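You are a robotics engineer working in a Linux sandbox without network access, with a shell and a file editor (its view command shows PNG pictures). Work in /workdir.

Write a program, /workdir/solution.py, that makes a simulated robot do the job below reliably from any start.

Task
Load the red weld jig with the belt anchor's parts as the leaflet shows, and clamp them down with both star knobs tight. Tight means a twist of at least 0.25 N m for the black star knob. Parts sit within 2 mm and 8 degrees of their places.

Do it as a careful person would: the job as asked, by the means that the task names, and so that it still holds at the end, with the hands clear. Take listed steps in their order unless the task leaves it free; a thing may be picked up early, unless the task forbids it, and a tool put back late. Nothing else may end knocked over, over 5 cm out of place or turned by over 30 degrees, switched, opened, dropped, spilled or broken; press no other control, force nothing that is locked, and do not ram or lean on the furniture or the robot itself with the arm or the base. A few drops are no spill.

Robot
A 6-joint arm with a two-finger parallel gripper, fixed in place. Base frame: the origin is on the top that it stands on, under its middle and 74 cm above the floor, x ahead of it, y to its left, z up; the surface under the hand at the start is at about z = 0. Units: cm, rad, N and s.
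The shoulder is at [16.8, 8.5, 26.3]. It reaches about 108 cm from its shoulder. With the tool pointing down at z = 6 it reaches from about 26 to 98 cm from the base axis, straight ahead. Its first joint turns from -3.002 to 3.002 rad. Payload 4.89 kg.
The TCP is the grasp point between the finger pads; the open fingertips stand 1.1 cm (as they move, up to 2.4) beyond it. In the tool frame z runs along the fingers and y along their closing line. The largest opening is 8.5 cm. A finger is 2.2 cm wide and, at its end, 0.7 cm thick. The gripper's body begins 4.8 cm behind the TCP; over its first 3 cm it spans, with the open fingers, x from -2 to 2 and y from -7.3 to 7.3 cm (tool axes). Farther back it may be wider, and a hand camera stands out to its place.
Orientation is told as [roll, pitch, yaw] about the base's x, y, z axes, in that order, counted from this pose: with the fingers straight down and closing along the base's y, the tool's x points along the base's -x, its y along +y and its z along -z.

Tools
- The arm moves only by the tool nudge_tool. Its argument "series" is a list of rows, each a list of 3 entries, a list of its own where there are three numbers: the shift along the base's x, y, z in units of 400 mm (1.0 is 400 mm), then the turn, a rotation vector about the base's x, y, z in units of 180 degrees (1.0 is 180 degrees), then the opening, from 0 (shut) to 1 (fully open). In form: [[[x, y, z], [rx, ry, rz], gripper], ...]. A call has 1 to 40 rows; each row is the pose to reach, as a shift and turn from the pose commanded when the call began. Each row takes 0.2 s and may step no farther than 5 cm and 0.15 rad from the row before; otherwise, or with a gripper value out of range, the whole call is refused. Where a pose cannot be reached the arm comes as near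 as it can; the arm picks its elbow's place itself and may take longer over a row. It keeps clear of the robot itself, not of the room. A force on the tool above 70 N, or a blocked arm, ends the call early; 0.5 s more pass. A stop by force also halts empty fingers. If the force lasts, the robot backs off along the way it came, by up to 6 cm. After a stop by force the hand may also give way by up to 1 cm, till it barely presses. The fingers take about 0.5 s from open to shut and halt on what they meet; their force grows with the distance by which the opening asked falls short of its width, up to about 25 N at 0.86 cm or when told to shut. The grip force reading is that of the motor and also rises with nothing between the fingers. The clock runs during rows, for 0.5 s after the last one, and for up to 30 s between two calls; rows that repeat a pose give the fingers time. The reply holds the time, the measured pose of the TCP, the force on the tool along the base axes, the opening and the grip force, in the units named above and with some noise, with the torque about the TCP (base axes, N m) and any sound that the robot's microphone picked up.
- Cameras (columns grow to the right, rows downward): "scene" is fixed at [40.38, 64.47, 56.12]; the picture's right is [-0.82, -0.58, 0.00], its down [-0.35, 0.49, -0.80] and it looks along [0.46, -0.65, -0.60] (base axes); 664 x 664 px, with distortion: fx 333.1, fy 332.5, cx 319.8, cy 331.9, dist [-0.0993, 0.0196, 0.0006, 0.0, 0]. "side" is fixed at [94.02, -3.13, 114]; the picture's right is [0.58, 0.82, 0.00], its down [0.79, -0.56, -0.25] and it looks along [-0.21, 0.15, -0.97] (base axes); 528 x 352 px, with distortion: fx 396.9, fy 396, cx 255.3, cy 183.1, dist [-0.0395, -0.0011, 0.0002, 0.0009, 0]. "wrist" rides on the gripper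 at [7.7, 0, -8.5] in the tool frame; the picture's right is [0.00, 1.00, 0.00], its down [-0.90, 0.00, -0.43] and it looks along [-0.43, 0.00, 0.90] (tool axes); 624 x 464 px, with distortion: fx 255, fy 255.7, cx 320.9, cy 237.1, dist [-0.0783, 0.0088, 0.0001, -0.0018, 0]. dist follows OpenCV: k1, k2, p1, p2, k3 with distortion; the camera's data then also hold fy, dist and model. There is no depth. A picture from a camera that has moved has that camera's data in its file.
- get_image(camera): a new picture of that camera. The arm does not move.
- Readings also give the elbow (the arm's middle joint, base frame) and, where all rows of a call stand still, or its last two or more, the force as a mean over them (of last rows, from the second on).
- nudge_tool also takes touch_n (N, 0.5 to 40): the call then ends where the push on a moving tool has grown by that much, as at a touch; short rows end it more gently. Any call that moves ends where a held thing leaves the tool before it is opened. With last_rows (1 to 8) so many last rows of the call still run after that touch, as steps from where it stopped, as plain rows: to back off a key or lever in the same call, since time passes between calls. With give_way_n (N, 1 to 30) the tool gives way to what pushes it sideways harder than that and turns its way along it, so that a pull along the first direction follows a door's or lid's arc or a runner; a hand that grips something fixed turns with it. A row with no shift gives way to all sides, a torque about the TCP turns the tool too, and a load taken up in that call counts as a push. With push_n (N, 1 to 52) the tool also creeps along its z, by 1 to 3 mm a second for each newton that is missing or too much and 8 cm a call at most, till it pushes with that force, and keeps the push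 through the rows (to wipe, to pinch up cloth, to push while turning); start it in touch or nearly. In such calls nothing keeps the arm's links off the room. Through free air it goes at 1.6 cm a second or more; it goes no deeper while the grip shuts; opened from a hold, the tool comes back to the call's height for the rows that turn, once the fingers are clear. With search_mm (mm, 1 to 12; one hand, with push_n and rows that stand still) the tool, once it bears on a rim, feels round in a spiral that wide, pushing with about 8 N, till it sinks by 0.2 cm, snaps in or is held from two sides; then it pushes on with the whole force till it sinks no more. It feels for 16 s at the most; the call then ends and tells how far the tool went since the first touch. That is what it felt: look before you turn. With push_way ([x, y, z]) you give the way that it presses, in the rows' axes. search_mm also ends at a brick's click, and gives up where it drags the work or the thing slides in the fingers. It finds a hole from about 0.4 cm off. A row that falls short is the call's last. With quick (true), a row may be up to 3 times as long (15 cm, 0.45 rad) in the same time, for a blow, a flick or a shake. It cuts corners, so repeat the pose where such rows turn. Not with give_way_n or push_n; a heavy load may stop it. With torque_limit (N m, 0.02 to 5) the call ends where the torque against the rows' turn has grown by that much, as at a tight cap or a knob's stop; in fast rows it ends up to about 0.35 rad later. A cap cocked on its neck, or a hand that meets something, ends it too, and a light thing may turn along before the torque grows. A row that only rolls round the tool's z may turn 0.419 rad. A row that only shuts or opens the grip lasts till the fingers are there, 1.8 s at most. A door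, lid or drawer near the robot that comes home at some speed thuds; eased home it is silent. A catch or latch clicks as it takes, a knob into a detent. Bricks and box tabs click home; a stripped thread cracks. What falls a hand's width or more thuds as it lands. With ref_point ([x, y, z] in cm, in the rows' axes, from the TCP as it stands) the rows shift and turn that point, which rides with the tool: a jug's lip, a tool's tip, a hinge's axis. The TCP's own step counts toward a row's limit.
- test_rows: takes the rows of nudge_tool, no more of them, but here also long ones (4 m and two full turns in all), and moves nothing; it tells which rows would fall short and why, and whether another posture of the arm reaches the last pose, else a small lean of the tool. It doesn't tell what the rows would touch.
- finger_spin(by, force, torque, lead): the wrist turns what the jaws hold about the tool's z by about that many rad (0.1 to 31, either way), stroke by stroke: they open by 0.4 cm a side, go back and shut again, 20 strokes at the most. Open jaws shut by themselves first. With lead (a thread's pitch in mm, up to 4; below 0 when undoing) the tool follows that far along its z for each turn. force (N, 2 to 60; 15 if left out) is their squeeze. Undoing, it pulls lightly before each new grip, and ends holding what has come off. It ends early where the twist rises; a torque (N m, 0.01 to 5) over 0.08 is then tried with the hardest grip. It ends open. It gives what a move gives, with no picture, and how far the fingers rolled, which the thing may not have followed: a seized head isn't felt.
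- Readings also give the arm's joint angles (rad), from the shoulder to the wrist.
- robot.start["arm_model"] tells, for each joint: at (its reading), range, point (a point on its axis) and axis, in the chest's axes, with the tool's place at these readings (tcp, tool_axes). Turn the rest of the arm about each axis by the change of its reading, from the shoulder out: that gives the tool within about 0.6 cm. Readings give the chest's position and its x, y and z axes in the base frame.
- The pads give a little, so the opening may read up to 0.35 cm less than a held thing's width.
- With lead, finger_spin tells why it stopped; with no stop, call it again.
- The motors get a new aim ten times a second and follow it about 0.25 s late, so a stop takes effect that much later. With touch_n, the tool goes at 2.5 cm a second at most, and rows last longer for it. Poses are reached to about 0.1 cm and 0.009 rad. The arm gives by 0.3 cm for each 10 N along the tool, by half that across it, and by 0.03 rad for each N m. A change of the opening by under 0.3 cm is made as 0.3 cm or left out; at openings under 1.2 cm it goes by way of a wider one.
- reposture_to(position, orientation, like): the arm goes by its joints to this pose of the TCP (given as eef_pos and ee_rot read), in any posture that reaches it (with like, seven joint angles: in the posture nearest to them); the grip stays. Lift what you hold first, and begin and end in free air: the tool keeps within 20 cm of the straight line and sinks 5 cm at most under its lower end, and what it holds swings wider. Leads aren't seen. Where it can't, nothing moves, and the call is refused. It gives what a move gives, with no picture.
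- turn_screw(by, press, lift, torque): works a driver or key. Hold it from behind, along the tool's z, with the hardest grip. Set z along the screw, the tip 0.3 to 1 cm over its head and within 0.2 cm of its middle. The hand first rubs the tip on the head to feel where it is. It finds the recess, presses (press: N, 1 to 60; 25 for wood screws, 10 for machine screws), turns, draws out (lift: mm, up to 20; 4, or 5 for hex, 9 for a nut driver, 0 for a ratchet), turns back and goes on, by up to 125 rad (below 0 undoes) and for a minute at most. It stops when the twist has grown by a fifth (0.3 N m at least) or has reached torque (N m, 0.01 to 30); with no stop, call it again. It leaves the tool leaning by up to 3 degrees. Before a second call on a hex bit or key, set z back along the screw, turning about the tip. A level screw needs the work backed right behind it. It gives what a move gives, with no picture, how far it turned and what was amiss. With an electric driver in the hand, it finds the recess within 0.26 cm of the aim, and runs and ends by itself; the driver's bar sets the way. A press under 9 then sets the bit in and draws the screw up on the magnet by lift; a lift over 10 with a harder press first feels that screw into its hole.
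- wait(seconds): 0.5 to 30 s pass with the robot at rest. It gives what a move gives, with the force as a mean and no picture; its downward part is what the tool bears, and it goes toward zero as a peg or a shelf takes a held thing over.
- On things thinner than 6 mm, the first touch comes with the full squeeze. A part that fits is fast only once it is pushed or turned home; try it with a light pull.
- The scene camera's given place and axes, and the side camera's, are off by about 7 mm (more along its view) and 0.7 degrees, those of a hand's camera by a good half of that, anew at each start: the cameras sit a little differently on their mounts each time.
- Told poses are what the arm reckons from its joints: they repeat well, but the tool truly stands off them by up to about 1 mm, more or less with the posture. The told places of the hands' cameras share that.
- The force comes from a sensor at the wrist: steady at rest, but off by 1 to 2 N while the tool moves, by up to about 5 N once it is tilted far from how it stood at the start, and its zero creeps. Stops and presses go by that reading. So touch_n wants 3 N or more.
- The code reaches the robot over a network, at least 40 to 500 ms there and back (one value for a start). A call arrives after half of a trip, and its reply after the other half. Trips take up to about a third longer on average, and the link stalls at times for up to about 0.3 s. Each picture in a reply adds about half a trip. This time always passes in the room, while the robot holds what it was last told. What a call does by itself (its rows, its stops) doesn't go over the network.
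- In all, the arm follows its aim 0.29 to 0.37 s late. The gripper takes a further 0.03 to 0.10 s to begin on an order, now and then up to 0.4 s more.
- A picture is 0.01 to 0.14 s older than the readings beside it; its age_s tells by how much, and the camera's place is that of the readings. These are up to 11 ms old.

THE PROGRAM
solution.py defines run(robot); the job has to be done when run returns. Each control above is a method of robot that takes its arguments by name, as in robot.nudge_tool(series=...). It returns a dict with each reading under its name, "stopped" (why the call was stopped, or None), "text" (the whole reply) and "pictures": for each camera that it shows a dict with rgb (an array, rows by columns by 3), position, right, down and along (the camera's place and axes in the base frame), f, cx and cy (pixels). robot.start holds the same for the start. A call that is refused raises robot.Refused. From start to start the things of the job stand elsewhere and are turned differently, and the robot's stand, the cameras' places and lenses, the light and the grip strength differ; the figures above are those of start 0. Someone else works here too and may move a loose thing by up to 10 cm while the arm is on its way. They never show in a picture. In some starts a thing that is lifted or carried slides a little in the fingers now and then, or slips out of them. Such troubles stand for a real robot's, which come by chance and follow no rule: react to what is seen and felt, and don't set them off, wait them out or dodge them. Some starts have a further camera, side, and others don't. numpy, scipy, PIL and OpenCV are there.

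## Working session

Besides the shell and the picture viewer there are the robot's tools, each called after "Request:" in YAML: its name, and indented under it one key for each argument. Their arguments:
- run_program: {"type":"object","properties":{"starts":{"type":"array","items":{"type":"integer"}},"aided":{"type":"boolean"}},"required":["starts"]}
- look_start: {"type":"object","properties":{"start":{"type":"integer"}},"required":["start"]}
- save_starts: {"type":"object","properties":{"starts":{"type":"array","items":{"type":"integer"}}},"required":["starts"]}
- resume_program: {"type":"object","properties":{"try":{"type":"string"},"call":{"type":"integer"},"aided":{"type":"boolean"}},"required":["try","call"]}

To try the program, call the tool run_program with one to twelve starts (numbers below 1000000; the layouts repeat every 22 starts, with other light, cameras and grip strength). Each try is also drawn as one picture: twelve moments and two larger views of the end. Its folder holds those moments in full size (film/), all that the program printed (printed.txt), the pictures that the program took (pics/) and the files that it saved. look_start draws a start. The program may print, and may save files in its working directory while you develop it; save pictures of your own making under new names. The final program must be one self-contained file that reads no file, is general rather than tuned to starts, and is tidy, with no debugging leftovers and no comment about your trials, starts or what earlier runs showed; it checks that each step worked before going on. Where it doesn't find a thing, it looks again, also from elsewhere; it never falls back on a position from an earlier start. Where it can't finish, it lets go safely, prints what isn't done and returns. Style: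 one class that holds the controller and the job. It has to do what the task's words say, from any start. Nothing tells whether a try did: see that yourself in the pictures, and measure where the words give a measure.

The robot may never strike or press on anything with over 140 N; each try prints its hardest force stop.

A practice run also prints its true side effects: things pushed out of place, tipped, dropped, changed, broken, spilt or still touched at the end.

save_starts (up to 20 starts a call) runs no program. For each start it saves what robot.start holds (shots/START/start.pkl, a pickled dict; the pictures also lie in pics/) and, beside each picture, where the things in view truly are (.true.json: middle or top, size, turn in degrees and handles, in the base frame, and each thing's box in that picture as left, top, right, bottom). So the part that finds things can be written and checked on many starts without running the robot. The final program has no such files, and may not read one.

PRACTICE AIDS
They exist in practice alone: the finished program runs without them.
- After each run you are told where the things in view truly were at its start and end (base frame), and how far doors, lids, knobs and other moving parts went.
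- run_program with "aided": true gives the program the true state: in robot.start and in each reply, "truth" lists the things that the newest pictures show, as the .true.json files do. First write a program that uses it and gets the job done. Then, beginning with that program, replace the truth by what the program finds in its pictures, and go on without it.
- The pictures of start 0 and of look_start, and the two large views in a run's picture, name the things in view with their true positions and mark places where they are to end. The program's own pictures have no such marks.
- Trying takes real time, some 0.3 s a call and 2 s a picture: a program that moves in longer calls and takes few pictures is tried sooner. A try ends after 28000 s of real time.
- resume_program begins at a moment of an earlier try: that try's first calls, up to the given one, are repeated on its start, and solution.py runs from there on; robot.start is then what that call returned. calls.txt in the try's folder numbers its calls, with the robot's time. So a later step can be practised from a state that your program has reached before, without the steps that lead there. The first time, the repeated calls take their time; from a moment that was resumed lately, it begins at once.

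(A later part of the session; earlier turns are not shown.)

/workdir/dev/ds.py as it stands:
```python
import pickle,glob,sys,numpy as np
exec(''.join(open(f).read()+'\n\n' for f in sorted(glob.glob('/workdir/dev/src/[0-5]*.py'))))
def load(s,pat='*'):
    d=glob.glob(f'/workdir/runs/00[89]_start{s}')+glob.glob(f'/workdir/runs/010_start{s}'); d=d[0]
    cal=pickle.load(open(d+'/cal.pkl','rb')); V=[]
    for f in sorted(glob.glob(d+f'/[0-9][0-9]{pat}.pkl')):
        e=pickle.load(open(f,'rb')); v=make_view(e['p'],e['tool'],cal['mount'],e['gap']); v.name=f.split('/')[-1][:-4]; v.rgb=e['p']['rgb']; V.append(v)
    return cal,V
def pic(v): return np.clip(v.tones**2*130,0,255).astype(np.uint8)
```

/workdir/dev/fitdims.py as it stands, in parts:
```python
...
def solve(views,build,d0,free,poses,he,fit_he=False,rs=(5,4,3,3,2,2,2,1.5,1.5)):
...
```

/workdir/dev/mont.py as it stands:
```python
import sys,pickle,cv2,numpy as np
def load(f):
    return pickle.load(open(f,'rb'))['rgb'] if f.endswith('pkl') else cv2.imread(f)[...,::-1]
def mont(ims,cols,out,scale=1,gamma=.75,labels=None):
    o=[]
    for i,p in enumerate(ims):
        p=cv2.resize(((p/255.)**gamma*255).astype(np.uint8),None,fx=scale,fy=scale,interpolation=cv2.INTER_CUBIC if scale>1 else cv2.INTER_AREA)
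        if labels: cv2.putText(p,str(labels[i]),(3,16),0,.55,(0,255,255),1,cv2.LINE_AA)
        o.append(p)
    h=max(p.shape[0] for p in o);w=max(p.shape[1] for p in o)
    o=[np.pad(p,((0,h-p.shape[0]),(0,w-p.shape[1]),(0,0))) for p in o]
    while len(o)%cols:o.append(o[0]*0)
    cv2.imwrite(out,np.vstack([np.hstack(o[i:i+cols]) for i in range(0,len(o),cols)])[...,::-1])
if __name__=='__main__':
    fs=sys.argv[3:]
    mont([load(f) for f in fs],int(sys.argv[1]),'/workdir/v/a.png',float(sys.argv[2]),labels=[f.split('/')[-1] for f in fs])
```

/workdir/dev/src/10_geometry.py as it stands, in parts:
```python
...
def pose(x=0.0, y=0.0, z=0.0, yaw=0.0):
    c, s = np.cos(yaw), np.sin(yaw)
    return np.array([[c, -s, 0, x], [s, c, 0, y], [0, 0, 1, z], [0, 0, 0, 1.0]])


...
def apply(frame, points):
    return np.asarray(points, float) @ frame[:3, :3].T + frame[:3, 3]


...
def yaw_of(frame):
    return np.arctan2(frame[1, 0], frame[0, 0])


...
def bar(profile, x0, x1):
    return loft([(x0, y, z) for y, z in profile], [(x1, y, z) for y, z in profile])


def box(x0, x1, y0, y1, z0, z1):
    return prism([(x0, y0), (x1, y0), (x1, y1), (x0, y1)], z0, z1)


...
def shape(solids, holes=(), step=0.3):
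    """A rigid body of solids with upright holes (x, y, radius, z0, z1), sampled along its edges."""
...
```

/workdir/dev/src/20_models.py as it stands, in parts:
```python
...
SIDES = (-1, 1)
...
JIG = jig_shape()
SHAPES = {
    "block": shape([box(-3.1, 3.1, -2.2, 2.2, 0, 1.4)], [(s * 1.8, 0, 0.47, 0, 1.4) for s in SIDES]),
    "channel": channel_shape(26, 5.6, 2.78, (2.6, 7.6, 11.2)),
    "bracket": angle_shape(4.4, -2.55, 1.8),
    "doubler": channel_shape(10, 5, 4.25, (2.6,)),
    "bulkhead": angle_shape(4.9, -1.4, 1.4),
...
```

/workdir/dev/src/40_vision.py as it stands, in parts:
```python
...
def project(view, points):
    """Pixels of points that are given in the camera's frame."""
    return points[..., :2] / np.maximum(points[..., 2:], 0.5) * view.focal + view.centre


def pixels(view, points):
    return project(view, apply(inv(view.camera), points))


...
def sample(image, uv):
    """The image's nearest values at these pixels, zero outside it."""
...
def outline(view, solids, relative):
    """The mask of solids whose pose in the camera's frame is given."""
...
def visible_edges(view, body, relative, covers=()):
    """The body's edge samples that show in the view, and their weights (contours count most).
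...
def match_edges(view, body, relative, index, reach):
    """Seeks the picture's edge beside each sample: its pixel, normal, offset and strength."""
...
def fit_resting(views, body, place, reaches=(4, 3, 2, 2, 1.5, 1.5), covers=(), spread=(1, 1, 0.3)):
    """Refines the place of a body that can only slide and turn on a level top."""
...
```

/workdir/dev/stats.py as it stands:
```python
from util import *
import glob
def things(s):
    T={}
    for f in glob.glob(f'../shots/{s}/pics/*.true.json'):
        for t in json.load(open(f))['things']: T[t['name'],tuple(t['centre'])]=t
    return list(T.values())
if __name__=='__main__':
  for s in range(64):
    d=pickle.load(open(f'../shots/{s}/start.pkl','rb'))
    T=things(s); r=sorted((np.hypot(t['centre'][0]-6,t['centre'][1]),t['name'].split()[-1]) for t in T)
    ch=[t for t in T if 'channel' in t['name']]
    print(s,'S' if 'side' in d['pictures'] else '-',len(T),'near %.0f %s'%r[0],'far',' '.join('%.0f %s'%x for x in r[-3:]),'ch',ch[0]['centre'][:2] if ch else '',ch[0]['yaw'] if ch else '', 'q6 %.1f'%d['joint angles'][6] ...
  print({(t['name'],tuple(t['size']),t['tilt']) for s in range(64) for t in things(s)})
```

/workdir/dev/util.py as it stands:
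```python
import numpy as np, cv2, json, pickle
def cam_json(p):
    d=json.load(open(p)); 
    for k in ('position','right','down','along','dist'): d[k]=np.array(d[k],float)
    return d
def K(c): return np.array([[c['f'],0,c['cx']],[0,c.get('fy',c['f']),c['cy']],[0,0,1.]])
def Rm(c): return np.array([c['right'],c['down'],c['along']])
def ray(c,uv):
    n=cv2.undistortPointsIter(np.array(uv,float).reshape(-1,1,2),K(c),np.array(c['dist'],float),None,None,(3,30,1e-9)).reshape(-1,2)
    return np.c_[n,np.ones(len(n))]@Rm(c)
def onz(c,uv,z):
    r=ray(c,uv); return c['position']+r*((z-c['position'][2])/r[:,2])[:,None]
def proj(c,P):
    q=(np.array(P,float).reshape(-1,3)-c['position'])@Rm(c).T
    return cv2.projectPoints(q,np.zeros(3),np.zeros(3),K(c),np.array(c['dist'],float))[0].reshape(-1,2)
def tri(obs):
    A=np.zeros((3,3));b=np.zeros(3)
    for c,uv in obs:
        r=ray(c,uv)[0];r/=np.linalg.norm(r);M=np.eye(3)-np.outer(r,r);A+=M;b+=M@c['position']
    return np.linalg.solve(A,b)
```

View /workdir/v/a.png

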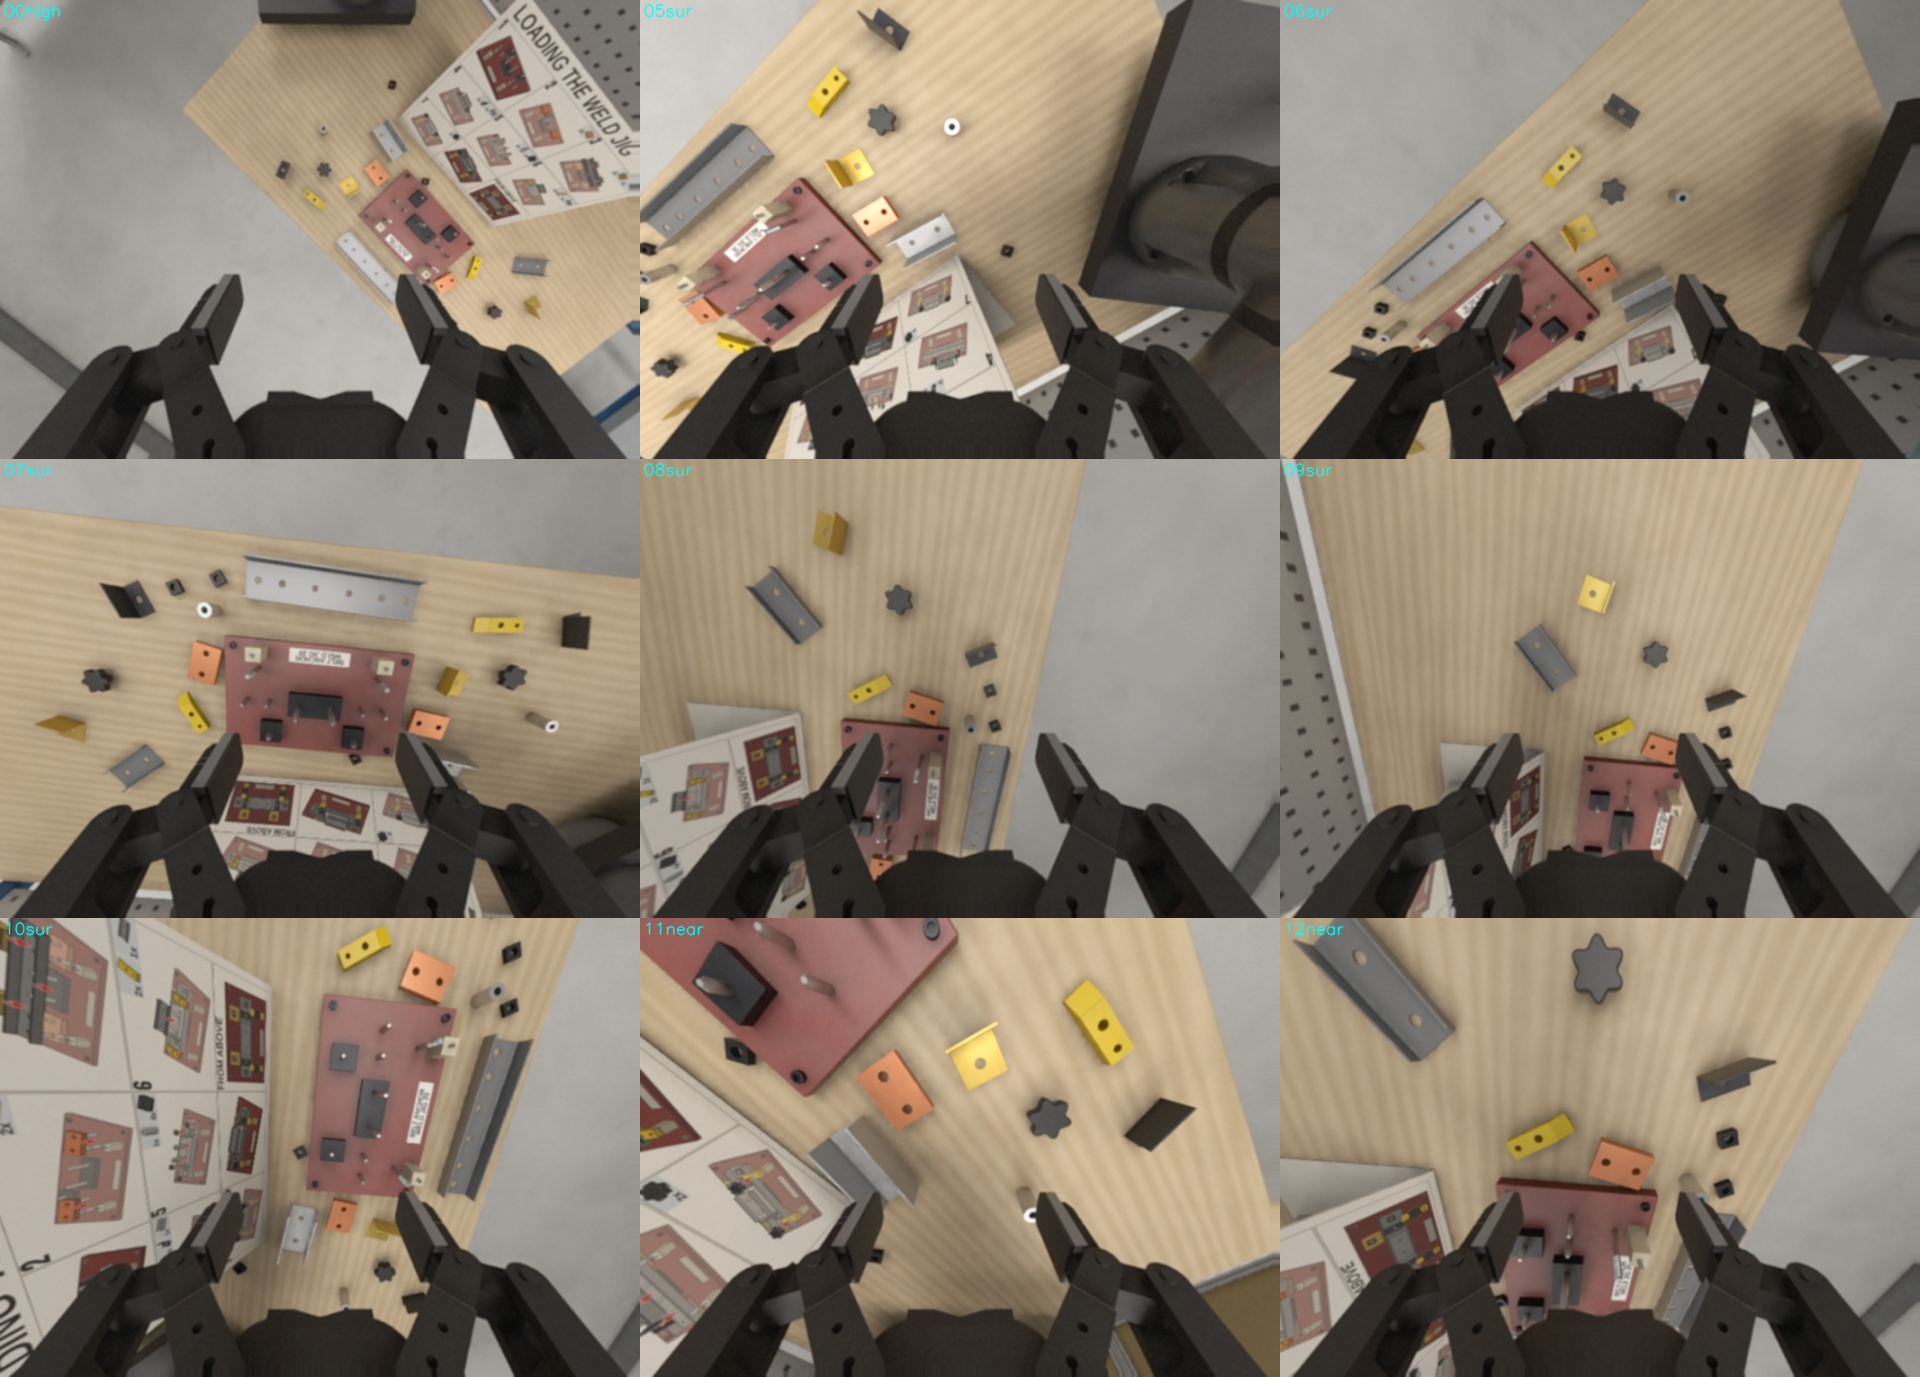

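```bash
cd /workdir/dev; cat >> ds.py <<'E'
from stats import things
KIND={'channel':'channel','doubler':'doubler','plate':'plate','block':'block','bulkhead':'bulkhead','bracket':'bracket','tube':'tube','nut':'nut','clamp':'strap'}
def truth(s):
    out=[]
    for t in things(s):
        k=KIND.get(t['name'].split()[-1])
        if not k: continue
        y=np.radians(t['yaw'])+(np.pi if k in('bracket','bulkhead') else 0)
        c=SHAPES[k].corners; m=(c.max(0)+c.min(0))/2
        out.append((k,pose(*t['centre'][:2],0,y)@pose(-m[0],-m[1])))
    return out
E
cat > col.py <<'E'
from ds import *
W=640
can=np.full((W,2*W,3),255,np.uint8)
C=dict(block=(0,110,255),bracket=(0,160,160),strap=(0,255,255),channel=(255,120,0),doubler=(255,120,0),plate=(255,120,0),tube=(255,0,255),nut=(0,0,0),bulkhead=(80,80,80),wood=(0,200,0),jig=(0,0,200))
D={}
for s in range(11):
    cal,V=load(s); T=truth(s); print(s,cal['tint'].round(2),len(T),end='; ')
    for v in V[1:]:
        M=[outline(v,SHAPES[k].solids,inv(v.camera)@p) for k,p in T]; tot=np.sum(M,0)
        J=outline(v,JIG.solids,inv(v.camera)@cal['jig']); tot=tot+J
        ring=(cv2.dilate((np.sum(M,0)>0).astype(np.uint8),np.ones((21,21),np.uint8))>0)&(cv2.dilate((tot>0).astype(np.uint8),np.ones((7,7),np.uint8))==0)&v.free
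        if not ring.any(): continue
        lev=np.median(v.colours[ring,0]); F=v.colours-[lev,*cal['tint']]
        D.setdefault('wood',[]).append(F[ring][::60])
        for (k,p),m in zip(T,M):
            m=(cv2.erode(m,np.ones((5,5),np.uint8))>0)&(tot==1)&v.free
            if m.any(): D.setdefault(k,[]).append(F[m][np.random.randint(m.sum(),size=12)])
P=[(C[k],x) for k in D for x in np.vstack(D[k])]; np.random.shuffle(P:=np.array(P,object))
for c,x in P:
    cv2.circle(can,(int(W/2+x[1]*400),int(W*.3-x[2]*230)),1,tuple(map(int,c)),-1)
    cv2.circle(can,(int(W*1.65+x[0]*160),int(W*.3-x[2]*230)),1,tuple(map(int,c)),-1)
for t in np.arange(-2.5,1.1,.5):
    cv2.putText(can,'%.1f'%t,(int(W*1.65+t*160),W-5),0,.4,(0,0,0)); cv2.putText(can,'%.1f'%t,(int(W/2+t*400),W-5),0,.4,(0,0,0)); cv2.putText(can,'%.1f'%t,(3,int(W*.3-t*230)),0,.4,(0,0,0))
cv2.imwrite('/workdir/v/b.png',can)
E
python3 col.py; python3 mont.py 8 0.36 $(for s in $(seq 0 21); do ls ../shots/$s/pics/*scene.png; done)
```

```text
0 [ 0.16 -0.26] 16; 1 [ 0.13 -0.2 ] 16; 2 [ 0.14 -0.22] 16; 3 [ 0.12 -0.23] 16; 4 [ 0.17 -0.24] 16; 5 [ 0.16 -0.22] 16; 6 [ 0.23 -0.27] 16; 7 [ 0.1  -0.17] 16; 8 [ 0.17 -0.31] 16; 9 [ 0.2  -0.27] 16; 10 [ 0.16 -0.28] 16; 
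```

View /workdir/v/b.png

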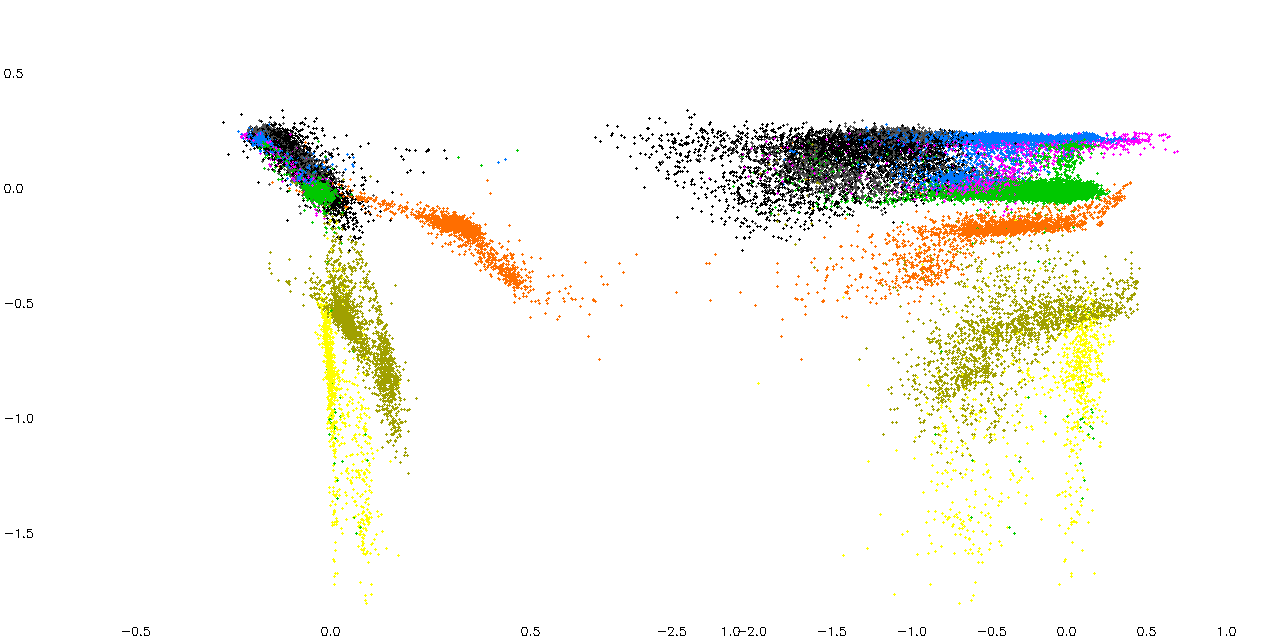

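View /workdir/v/a.png

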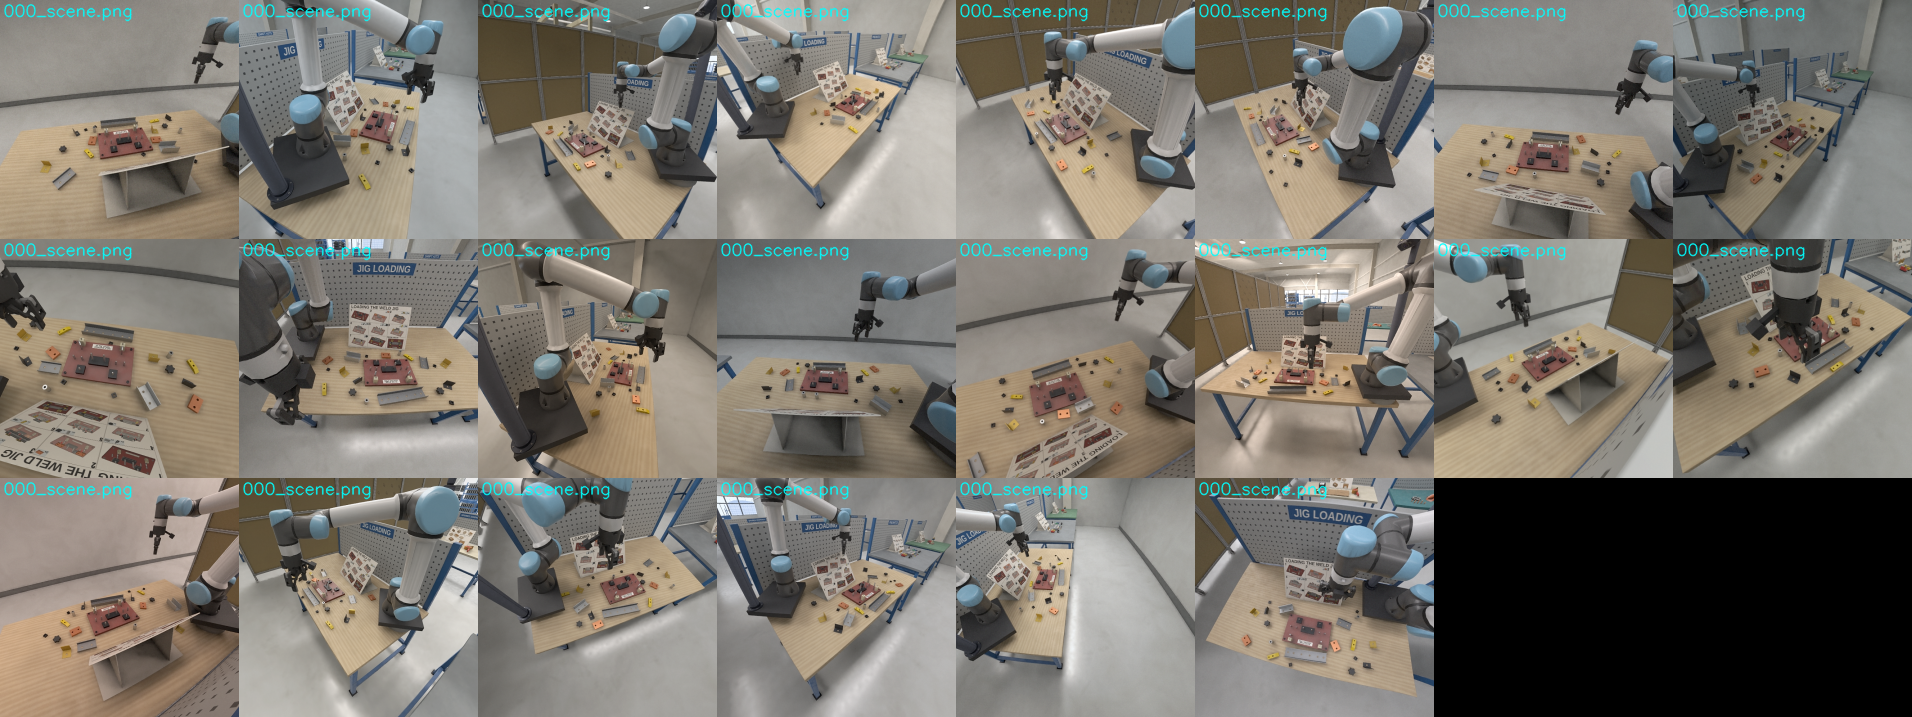

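```bash
cd /workdir/dev; cat > mos.py <<'E'
from ds import *
from mont import mont
ims=[]
for s in range(11):
    cal,V=load(s); J=cal['jig']
    xs=np.arange(-95,95,.33); ys=np.arange(75,-40,-.33); G=apply(J,np.dstack([*np.meshgrid(xs,ys),np.zeros((len(ys),len(xs)))]))
    acc=np.zeros(G.shape); w=np.full(G.shape[:2],-1e9)
    for v in V:
        c=apply(inv(v.camera),G); uv=project(v,c); ok=sample(v.free,uv)&(c[...,2]>1)
        F=sample(v.colours,uv)[...,1:]-cal['tint']; wood=norm(F,axis=2)<.09
        sc=np.where(ok,wood*5.-norm((G-v.camera[:3,3])[...,:2],axis=2)/v.camera[2,3],-1e9); m=sc>w; w[m]=sc[m]; acc[m]=sample(pic(v),uv)[m]
    im=acc.astype(np.uint8).copy()
    def px(p): q=apply(inv(J),p); return int((q[0]+95)/.33),int((75-q[1])/.33)
    cv2.line(im,px([6,0,0]),px([26,0,0]),(255,0,0),2); cv2.line(im,px([6,0,0]),px([6,10,0]),(0,255,0),2); cv2.circle(im,px([-8,-15,0]),6,(0,0,255),-1)
    for t in range(-80,90,20): cv2.line(im,(int((t+95)/.33),0),(int((t+95)/.33),6),(255,255,0))
    for t in range(-20,80,20): cv2.line(im,(0,int((75-t)/.33)),(8,int((75-t)/.33)),(255,255,0))
    ims.append(im)
mont(ims,3,'/workdir/v/a.png',1,labels=list(range(11)))
E
python3 mos.py
```

```text
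(no output)
```

View /workdir/v/a.png

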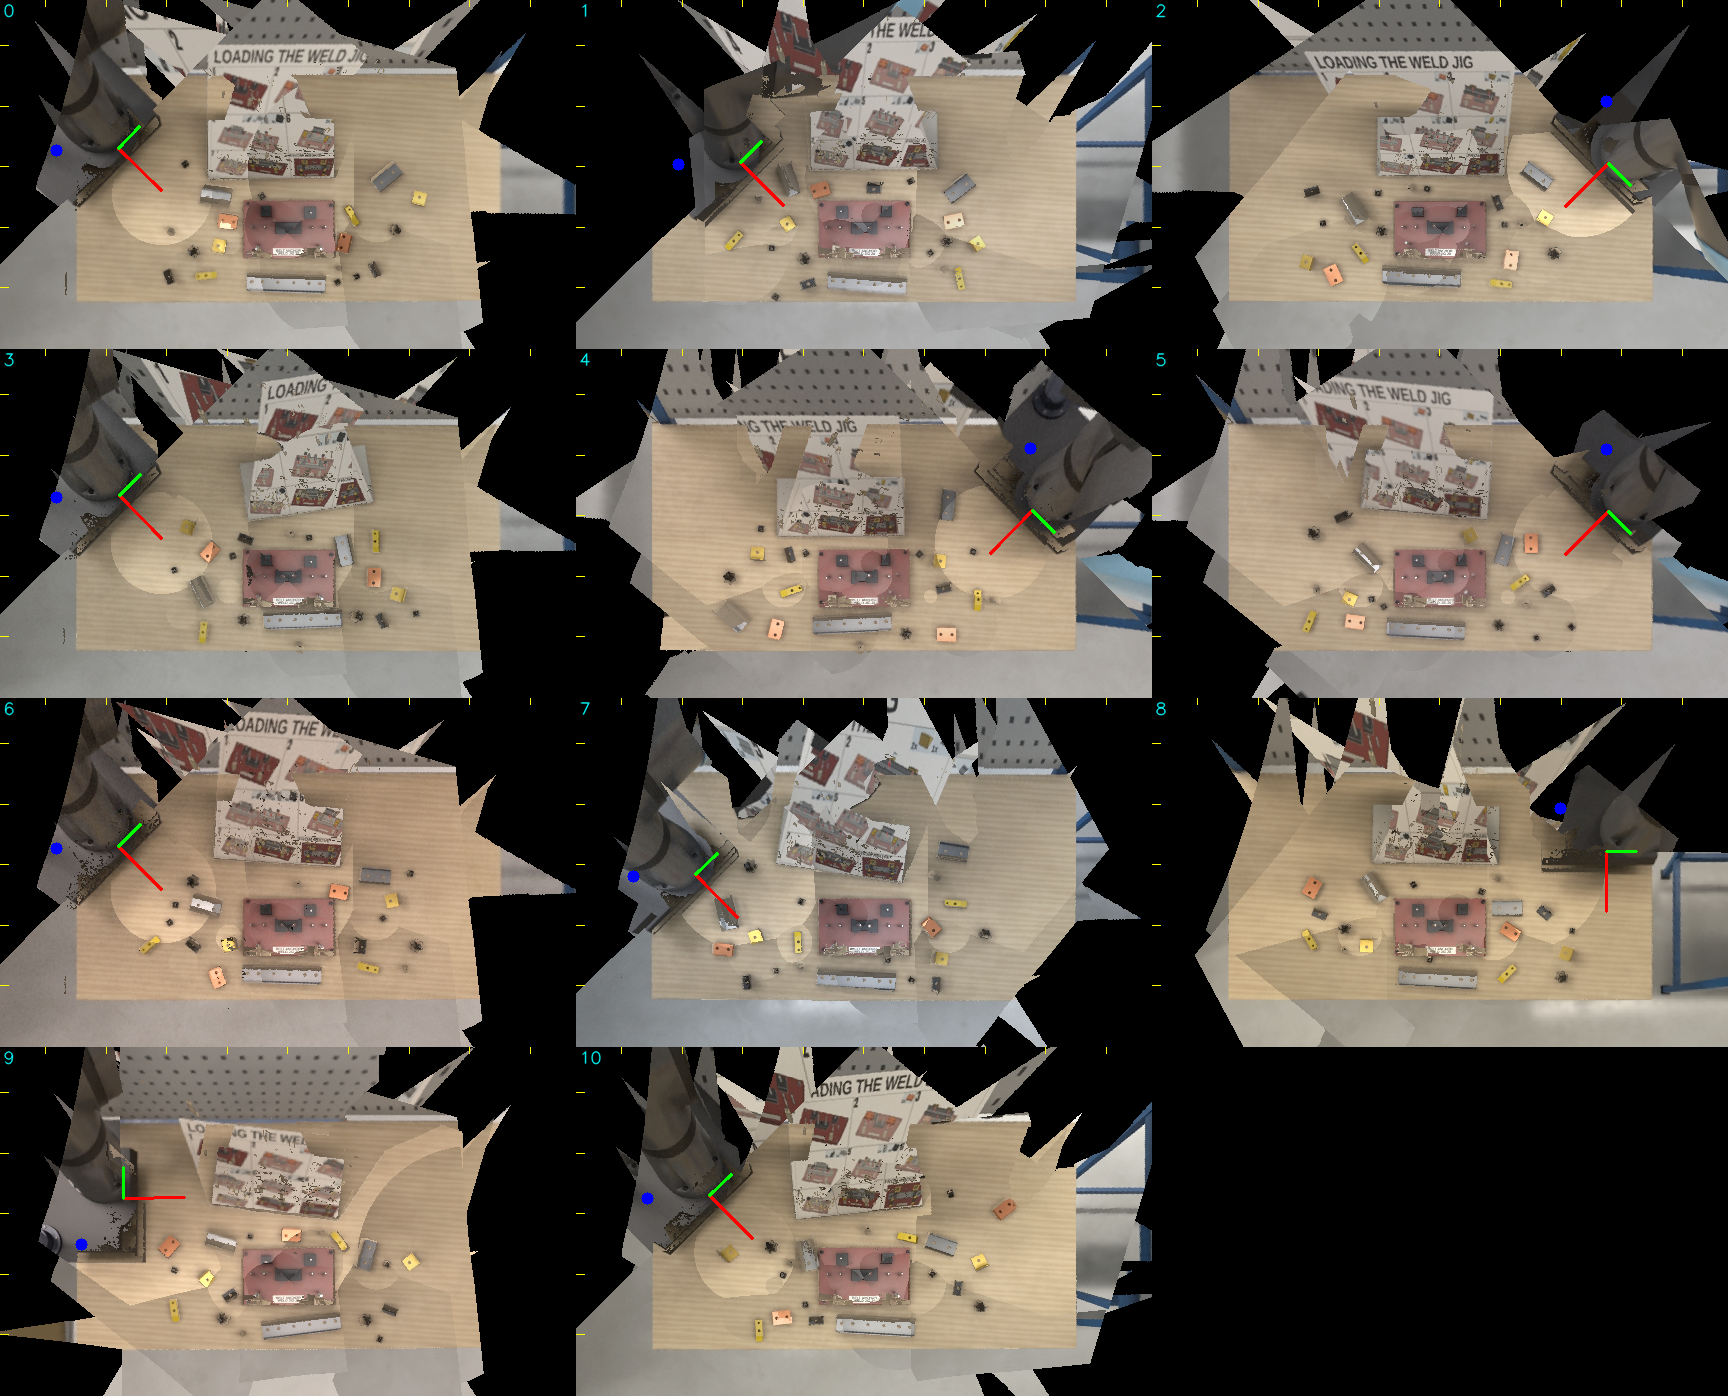

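```bash
cd /workdir/dev; cat > leaf.py <<'E'
from ds import *
from mont import mont
def board(w,h,lean,z0=0.1):
    c,s=np.cos(lean),np.sin(lean)
    return shape([bar([(0,z0),(h*s,z0+h*c),(h*s+.15*c,z0+h*c-.15*s),(.15*c,z0-.15*s)],-w/2,w/2)],step=1)
def find(views,jig,tint,B,w=42,h=30,lean=.52):
    side=np.linspace(1,28,10); along=np.linspace(-1,1,15)*(w/2-.6)
    on=[(x,.3,.5) for x in along]+[(s*(w/2-.5),t*.5,t*.866) for s in SIDES for t in side]
    off=[(x,-1,0) for x in along]+[(s*(w/2+1),y,0) for s in SIDES for y in (-1,0,1,2)]+[(s*(w/2+1.5),t*.5,t*.866) for s in SIDES for t in side]
    P=np.array(on+off); sign=np.r_[np.ones(len(on)),-np.ones(len(off))]
    grid=np.array([jig@pose(x,y,0,a) for x in np.arange(-14,14.1,1) for y in np.arange(11,28,.7) for a in np.arange(-.35,.36,.035)],np.float32)
    W=np.einsum('nij,pj->npi',grid[:,:3,:3],P)+grid[:,None,:3,3]; sc=0
    for v in views:
        F=v.colours[...,1:]-tint; paper=((F[...,1]-F[...,0]>.15)&(F[...,0]<0)&(v.colours[...,0]>np.median(v.colours[v.free,0])-.4))*2.-1
        sc=sc+sample(paper*v.free,pixels(v,W))@sign
    return fit_resting(views,B,grid[sc.argmax()].astype(float),(8,6,4,3,2,2),spread=(2,2,.1))
if __name__=='__main__':
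  ims=[];import time
  for s in range(11):
    cal,V=load(s); t=time.time(); B=board(42,30,.52); L,sup=find(V[:1],cal['jig'],cal['tint'],B); t=time.time()-t
    L2,sup2=fit_resting(V,B,L,(12,8,6,4,3,2,2),spread=(2,2,.1))
    r=inv(cal['jig'])@L; r2=inv(cal['jig'])@L2
    print(s,r[:2,3].round(1),round(yaw_of(r),2),round(sup,2),'|',r2[:2,3].round(1),round(yaw_of(r2),2),round(sup2,2),round(t,1))
    im=pic(V[0]).copy()
    for p in pixels(V[0],apply(L2,B.points)): cv2.circle(im,tuple(np.rint(p).astype(int)),1,(255,0,0),-1)
    ims.append(im)
  mont(ims,4,'/workdir/v/a.png',.66)
E
python3 leaf.py
```

```text
0 [-5.8 16.2] -0.02 0.52 | [-5.4 16.4] 0.0 0.46 0.3
1 [ 3.5 19.3] 0.02 0.7 | [ 3.1 19.3] 0.02 0.57 0.2
2 [ 0.2 17.4] 0.0 0.59 | [ 0.1 17.2] 0.01 0.52 0.2
3 [ 7.4 21.6] 0.14 0.73 | [ 7.3 21.5] 0.16 0.64 0.2
4 [-7.8 13.9] -0.0 0.62 | [-7.6 13.8] 0.02 0.35 0.2
5 [-5.4 20.7] -0.08 0.56 | [-5.7 20.7] -0.09 0.49 0.2
6 [-4.  20.8] -0.1 0.57 | [-3.7 20.8] -0.07 0.53 0.2
7 [-8.4 17.4] -0.15 0.79 | [-8.5 17.1] -0.15 0.46 0.2
8 [-1.9 20.4] -0.02 0.91 | [-1.9 20.5] -0.01 0.57 0.2
9 [-5.1 21. ] -0.12 0.59 | [-4.3 21. ] -0.12 0.58 0.2
10 [-2.  20.2] 0.08 0.68 | [-1.6 20.4] 0.1 0.59 0.2
```

View /workdir/v/a.png

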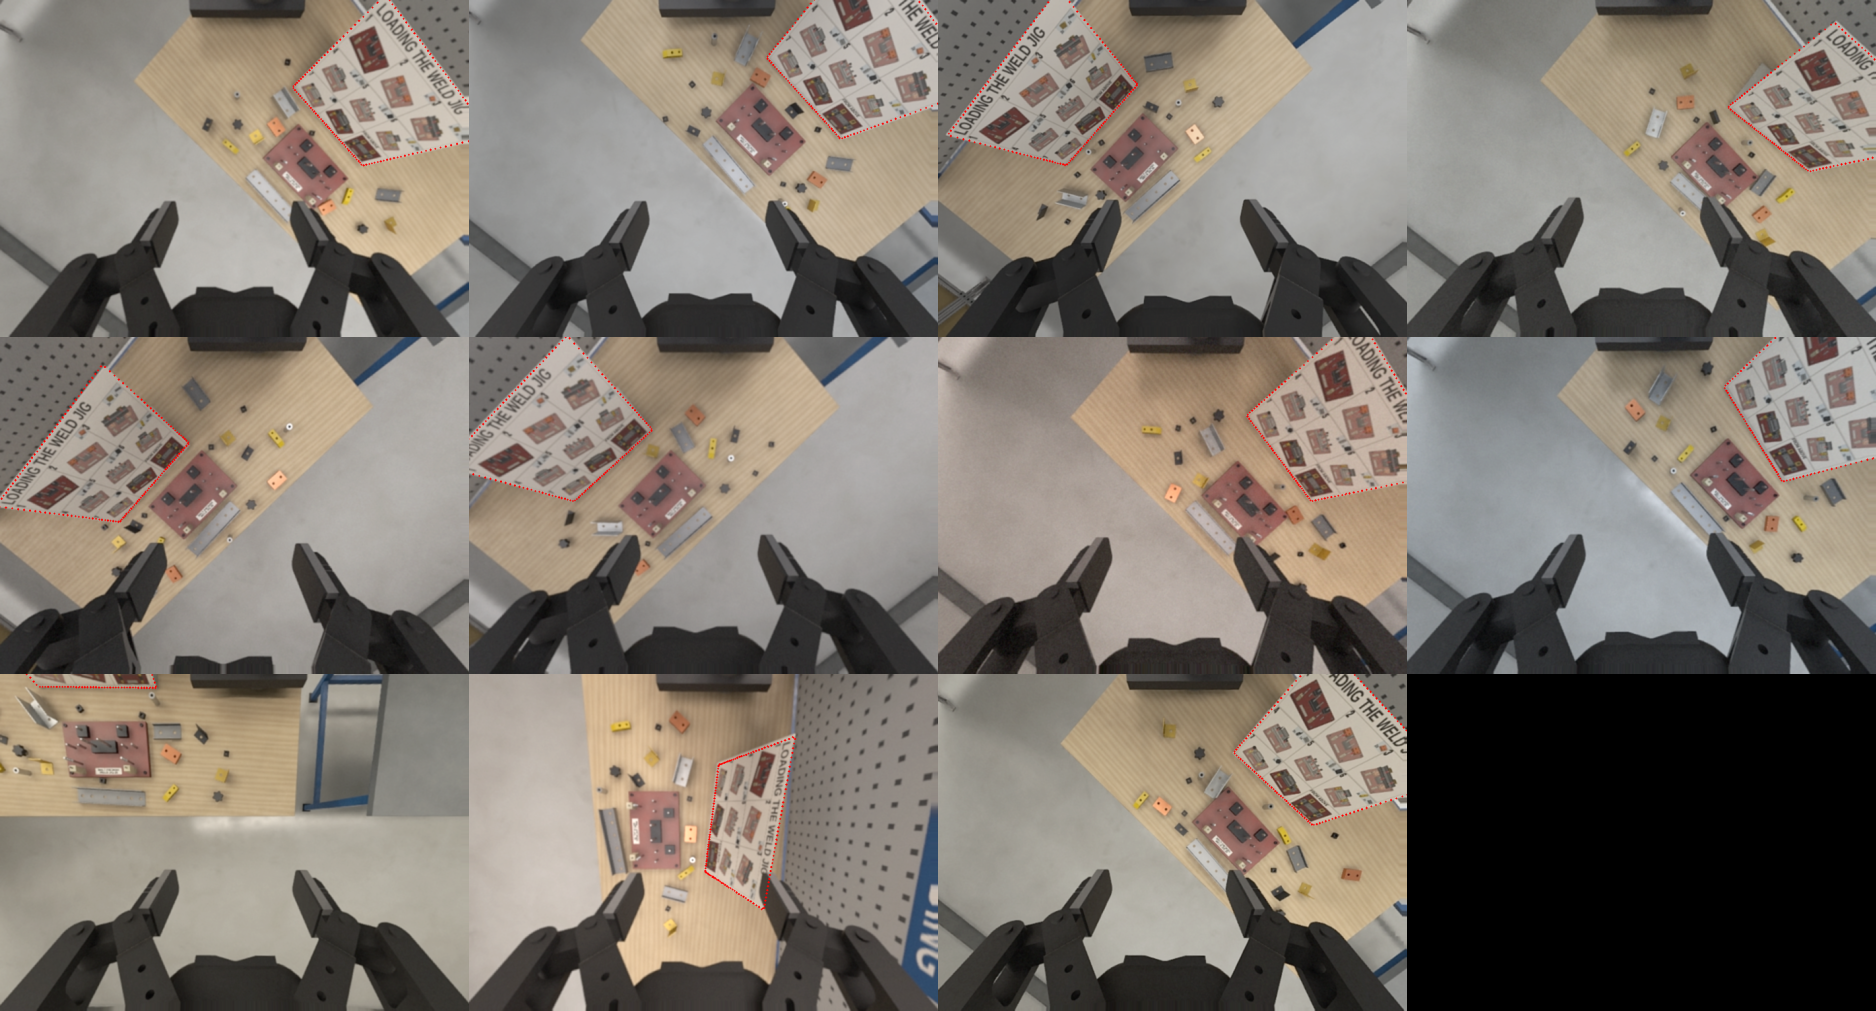

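```bash
cd /workdir/dev; cat > leaf2.py <<'E'
from leaf import *
D=[]
for s in (0,3,4,7,9):
    cal,V=load(s); L,_=find(V[:1],cal['jig'],cal['tint'],board(42,30,.52)); D.append([V,L])
def score(p):
    B=board(*p); t=0
    for d in D:
        L,sup=fit_resting(d[0],B,d[1],(8,5,3,2),spread=(2,2,.1)); t+=sup
    return t/len(D)
p=np.array([42,30,.52,.1]); best=score(p)
for st in (1,.5):
  for rep in range(2):
    for i,d in enumerate((.6,1,.02,.2)):
        for sg in (1,-1):
            q=p.copy(); q[i]+=sg*d*st; sc=score(q)
            if sc>best: best,p=sc,q; break
  print(p,best,flush=True)
E
timeout 550 python3 leaf2.py; python3 - <<'E'
import sys; sys.path.insert(0,'/workdir/dev')
import os; os.chdir('/workdir/dev')
from ds import *
from mont import mont
S=shape([box(-12.5,15.7,-20,15,3.5,7)],step=1)
ims=[]
for s,i in ((0,5),(4,0),(4,8),(8,8),(9,5),(7,5)):
    cal,V=load(s); v=V[i]; im=np.clip(v.tones*150,0,255).astype(np.uint8).copy()
    for p in pixels(v,S.points): cv2.circle(im,tuple(np.rint(np.clip(p,-9999,9999)).astype(int)),1,(255,0,0),-1)
    ims.append(im)
mont(ims,3,'/workdir/v/a.png',.85,gamma=1)
E
```

```text
[41.4  30.    0.56  0.1 ] 0.5530956794083053
[41.4  30.    0.56  0.1 ] 0.5530956794083053
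```

View /workdir/v/a.png

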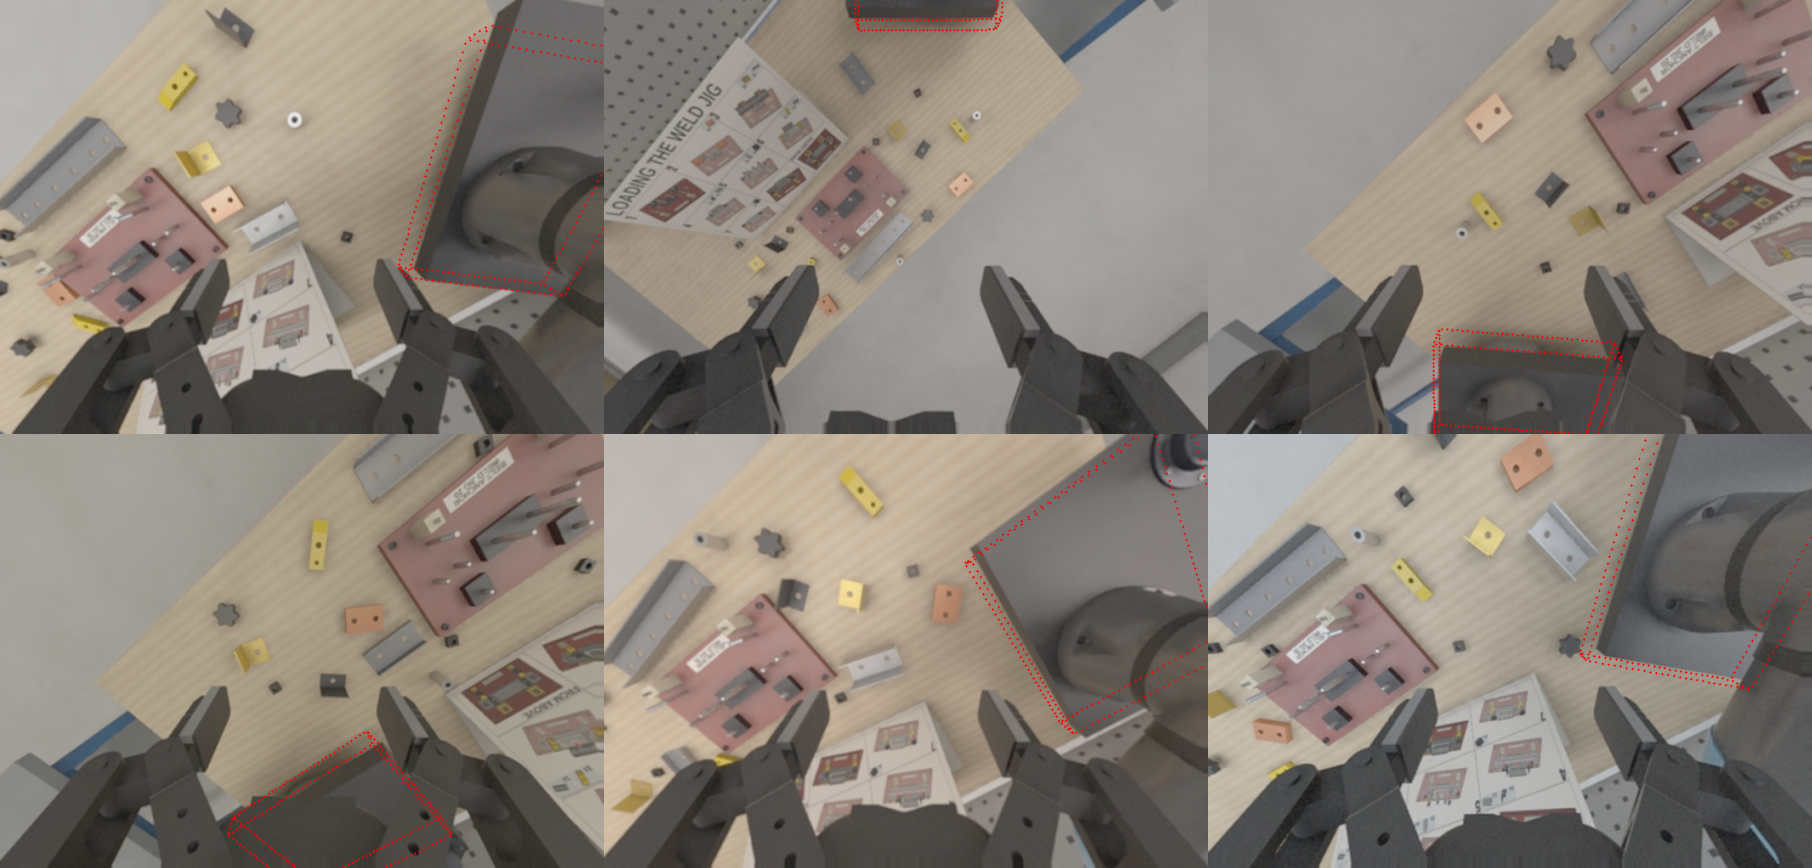

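```bash
cd /workdir/dev; cat > slab.py <<'E'
from ds import *
from mont import mont
VV=[]
for s in range(11):
    cal,V=load(s)
    for v in V:
        if sample(v.free,pixels(v,np.array([[13,y,7] for y in range(-20,15,2)]))).sum()>6: v.colours=None; VV.append(v)
print(len(VV))
p=np.array([14.2,-22.,15,5,8.5])
mk=lambda p:[box(-12.5,p[0],p[1],p[2],p[3],p[4])]
for reach in (14,12,10,8,6,5,4,3,2,2):
    S=shape(mk(p),step=1); lo=np.array([-12.5,p[1],p[3]]); hi=np.array([p[0],p[2],p[4]]); t=(S.points-lo)/(hi-lo)
    D=np.zeros((5,len(t),3)); D[0,:,0]=t[:,0]; D[1,:,1]=1-t[:,1]; D[2,:,1]=t[:,1]; D[3,:,2]=1-t[:,2]; D[4,:,2]=t[:,2]
    A=[];b=[];W=[]
    for v in VV:
        rel=inv(v.camera); idx,w=visible_edges(v,S,rel); k=S.points[idx,0]>3; idx=idx[k]
        if len(idx)<5: continue
        f,n,off,st=match_edges(v,S,rel,idx,reach); u=pixels(v,S.points[idx])
        A.append(np.array([((pixels(v,S.points[idx]+1e-3*d[idx])-u)*n).sum(1)/1e-3 for d in D]).T); b.append(off); W.append(st)
    A=np.vstack(A);b=np.concatenate(b);W=np.concatenate(W); x=np.zeros(5)
    for sc in (.8,.5,.35,.35):
        w=W/(1+((A@x-b)/(sc*reach))**2)**2; x=np.linalg.solve(A.T@(w[:,None]*A)+np.eye(5),A.T@(w*b))
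    p=p+x; print(p.round(2),np.mean(W*np.exp(-((A@x-b)/1.1)**2)).round(2))
ims=[]
for v in VV[::len(VV)//6][:6]:
    im=np.clip(v.tones*150,0,255).astype(np.uint8).copy()
    for q in pixels(v,S.points): cv2.circle(im,tuple(np.rint(np.clip(q,-9999,9999)).astype(int)),1,(255,0,0),-1)
    ims.append(im)
mont(ims,3,'/workdir/v/a.png',.7,gamma=1)
E
python3 slab.py
```

```text
35
[ 15.13 -21.48  12.81   6.99  10.33] 0.45
[ 15.1  -21.54  12.91   6.9   10.27] 0.5
[ 15.09 -21.54  12.92   6.89  10.26] 0.5
[ 15.09 -21.53  12.92   6.89  10.25] 0.53
[ 15.08 -21.52  12.93   6.89  10.24] 0.53
[ 15.08 -21.51  12.93   6.88  10.24] 0.54
[ 15.07 -21.5   12.94   6.87  10.23] 0.54
[ 15.07 -21.49  12.94   6.87  10.22] 0.54
[ 15.06 -21.49  12.96   6.86  10.21] 0.54
[ 15.05 -21.49  12.96   6.86  10.21] 0.54
```

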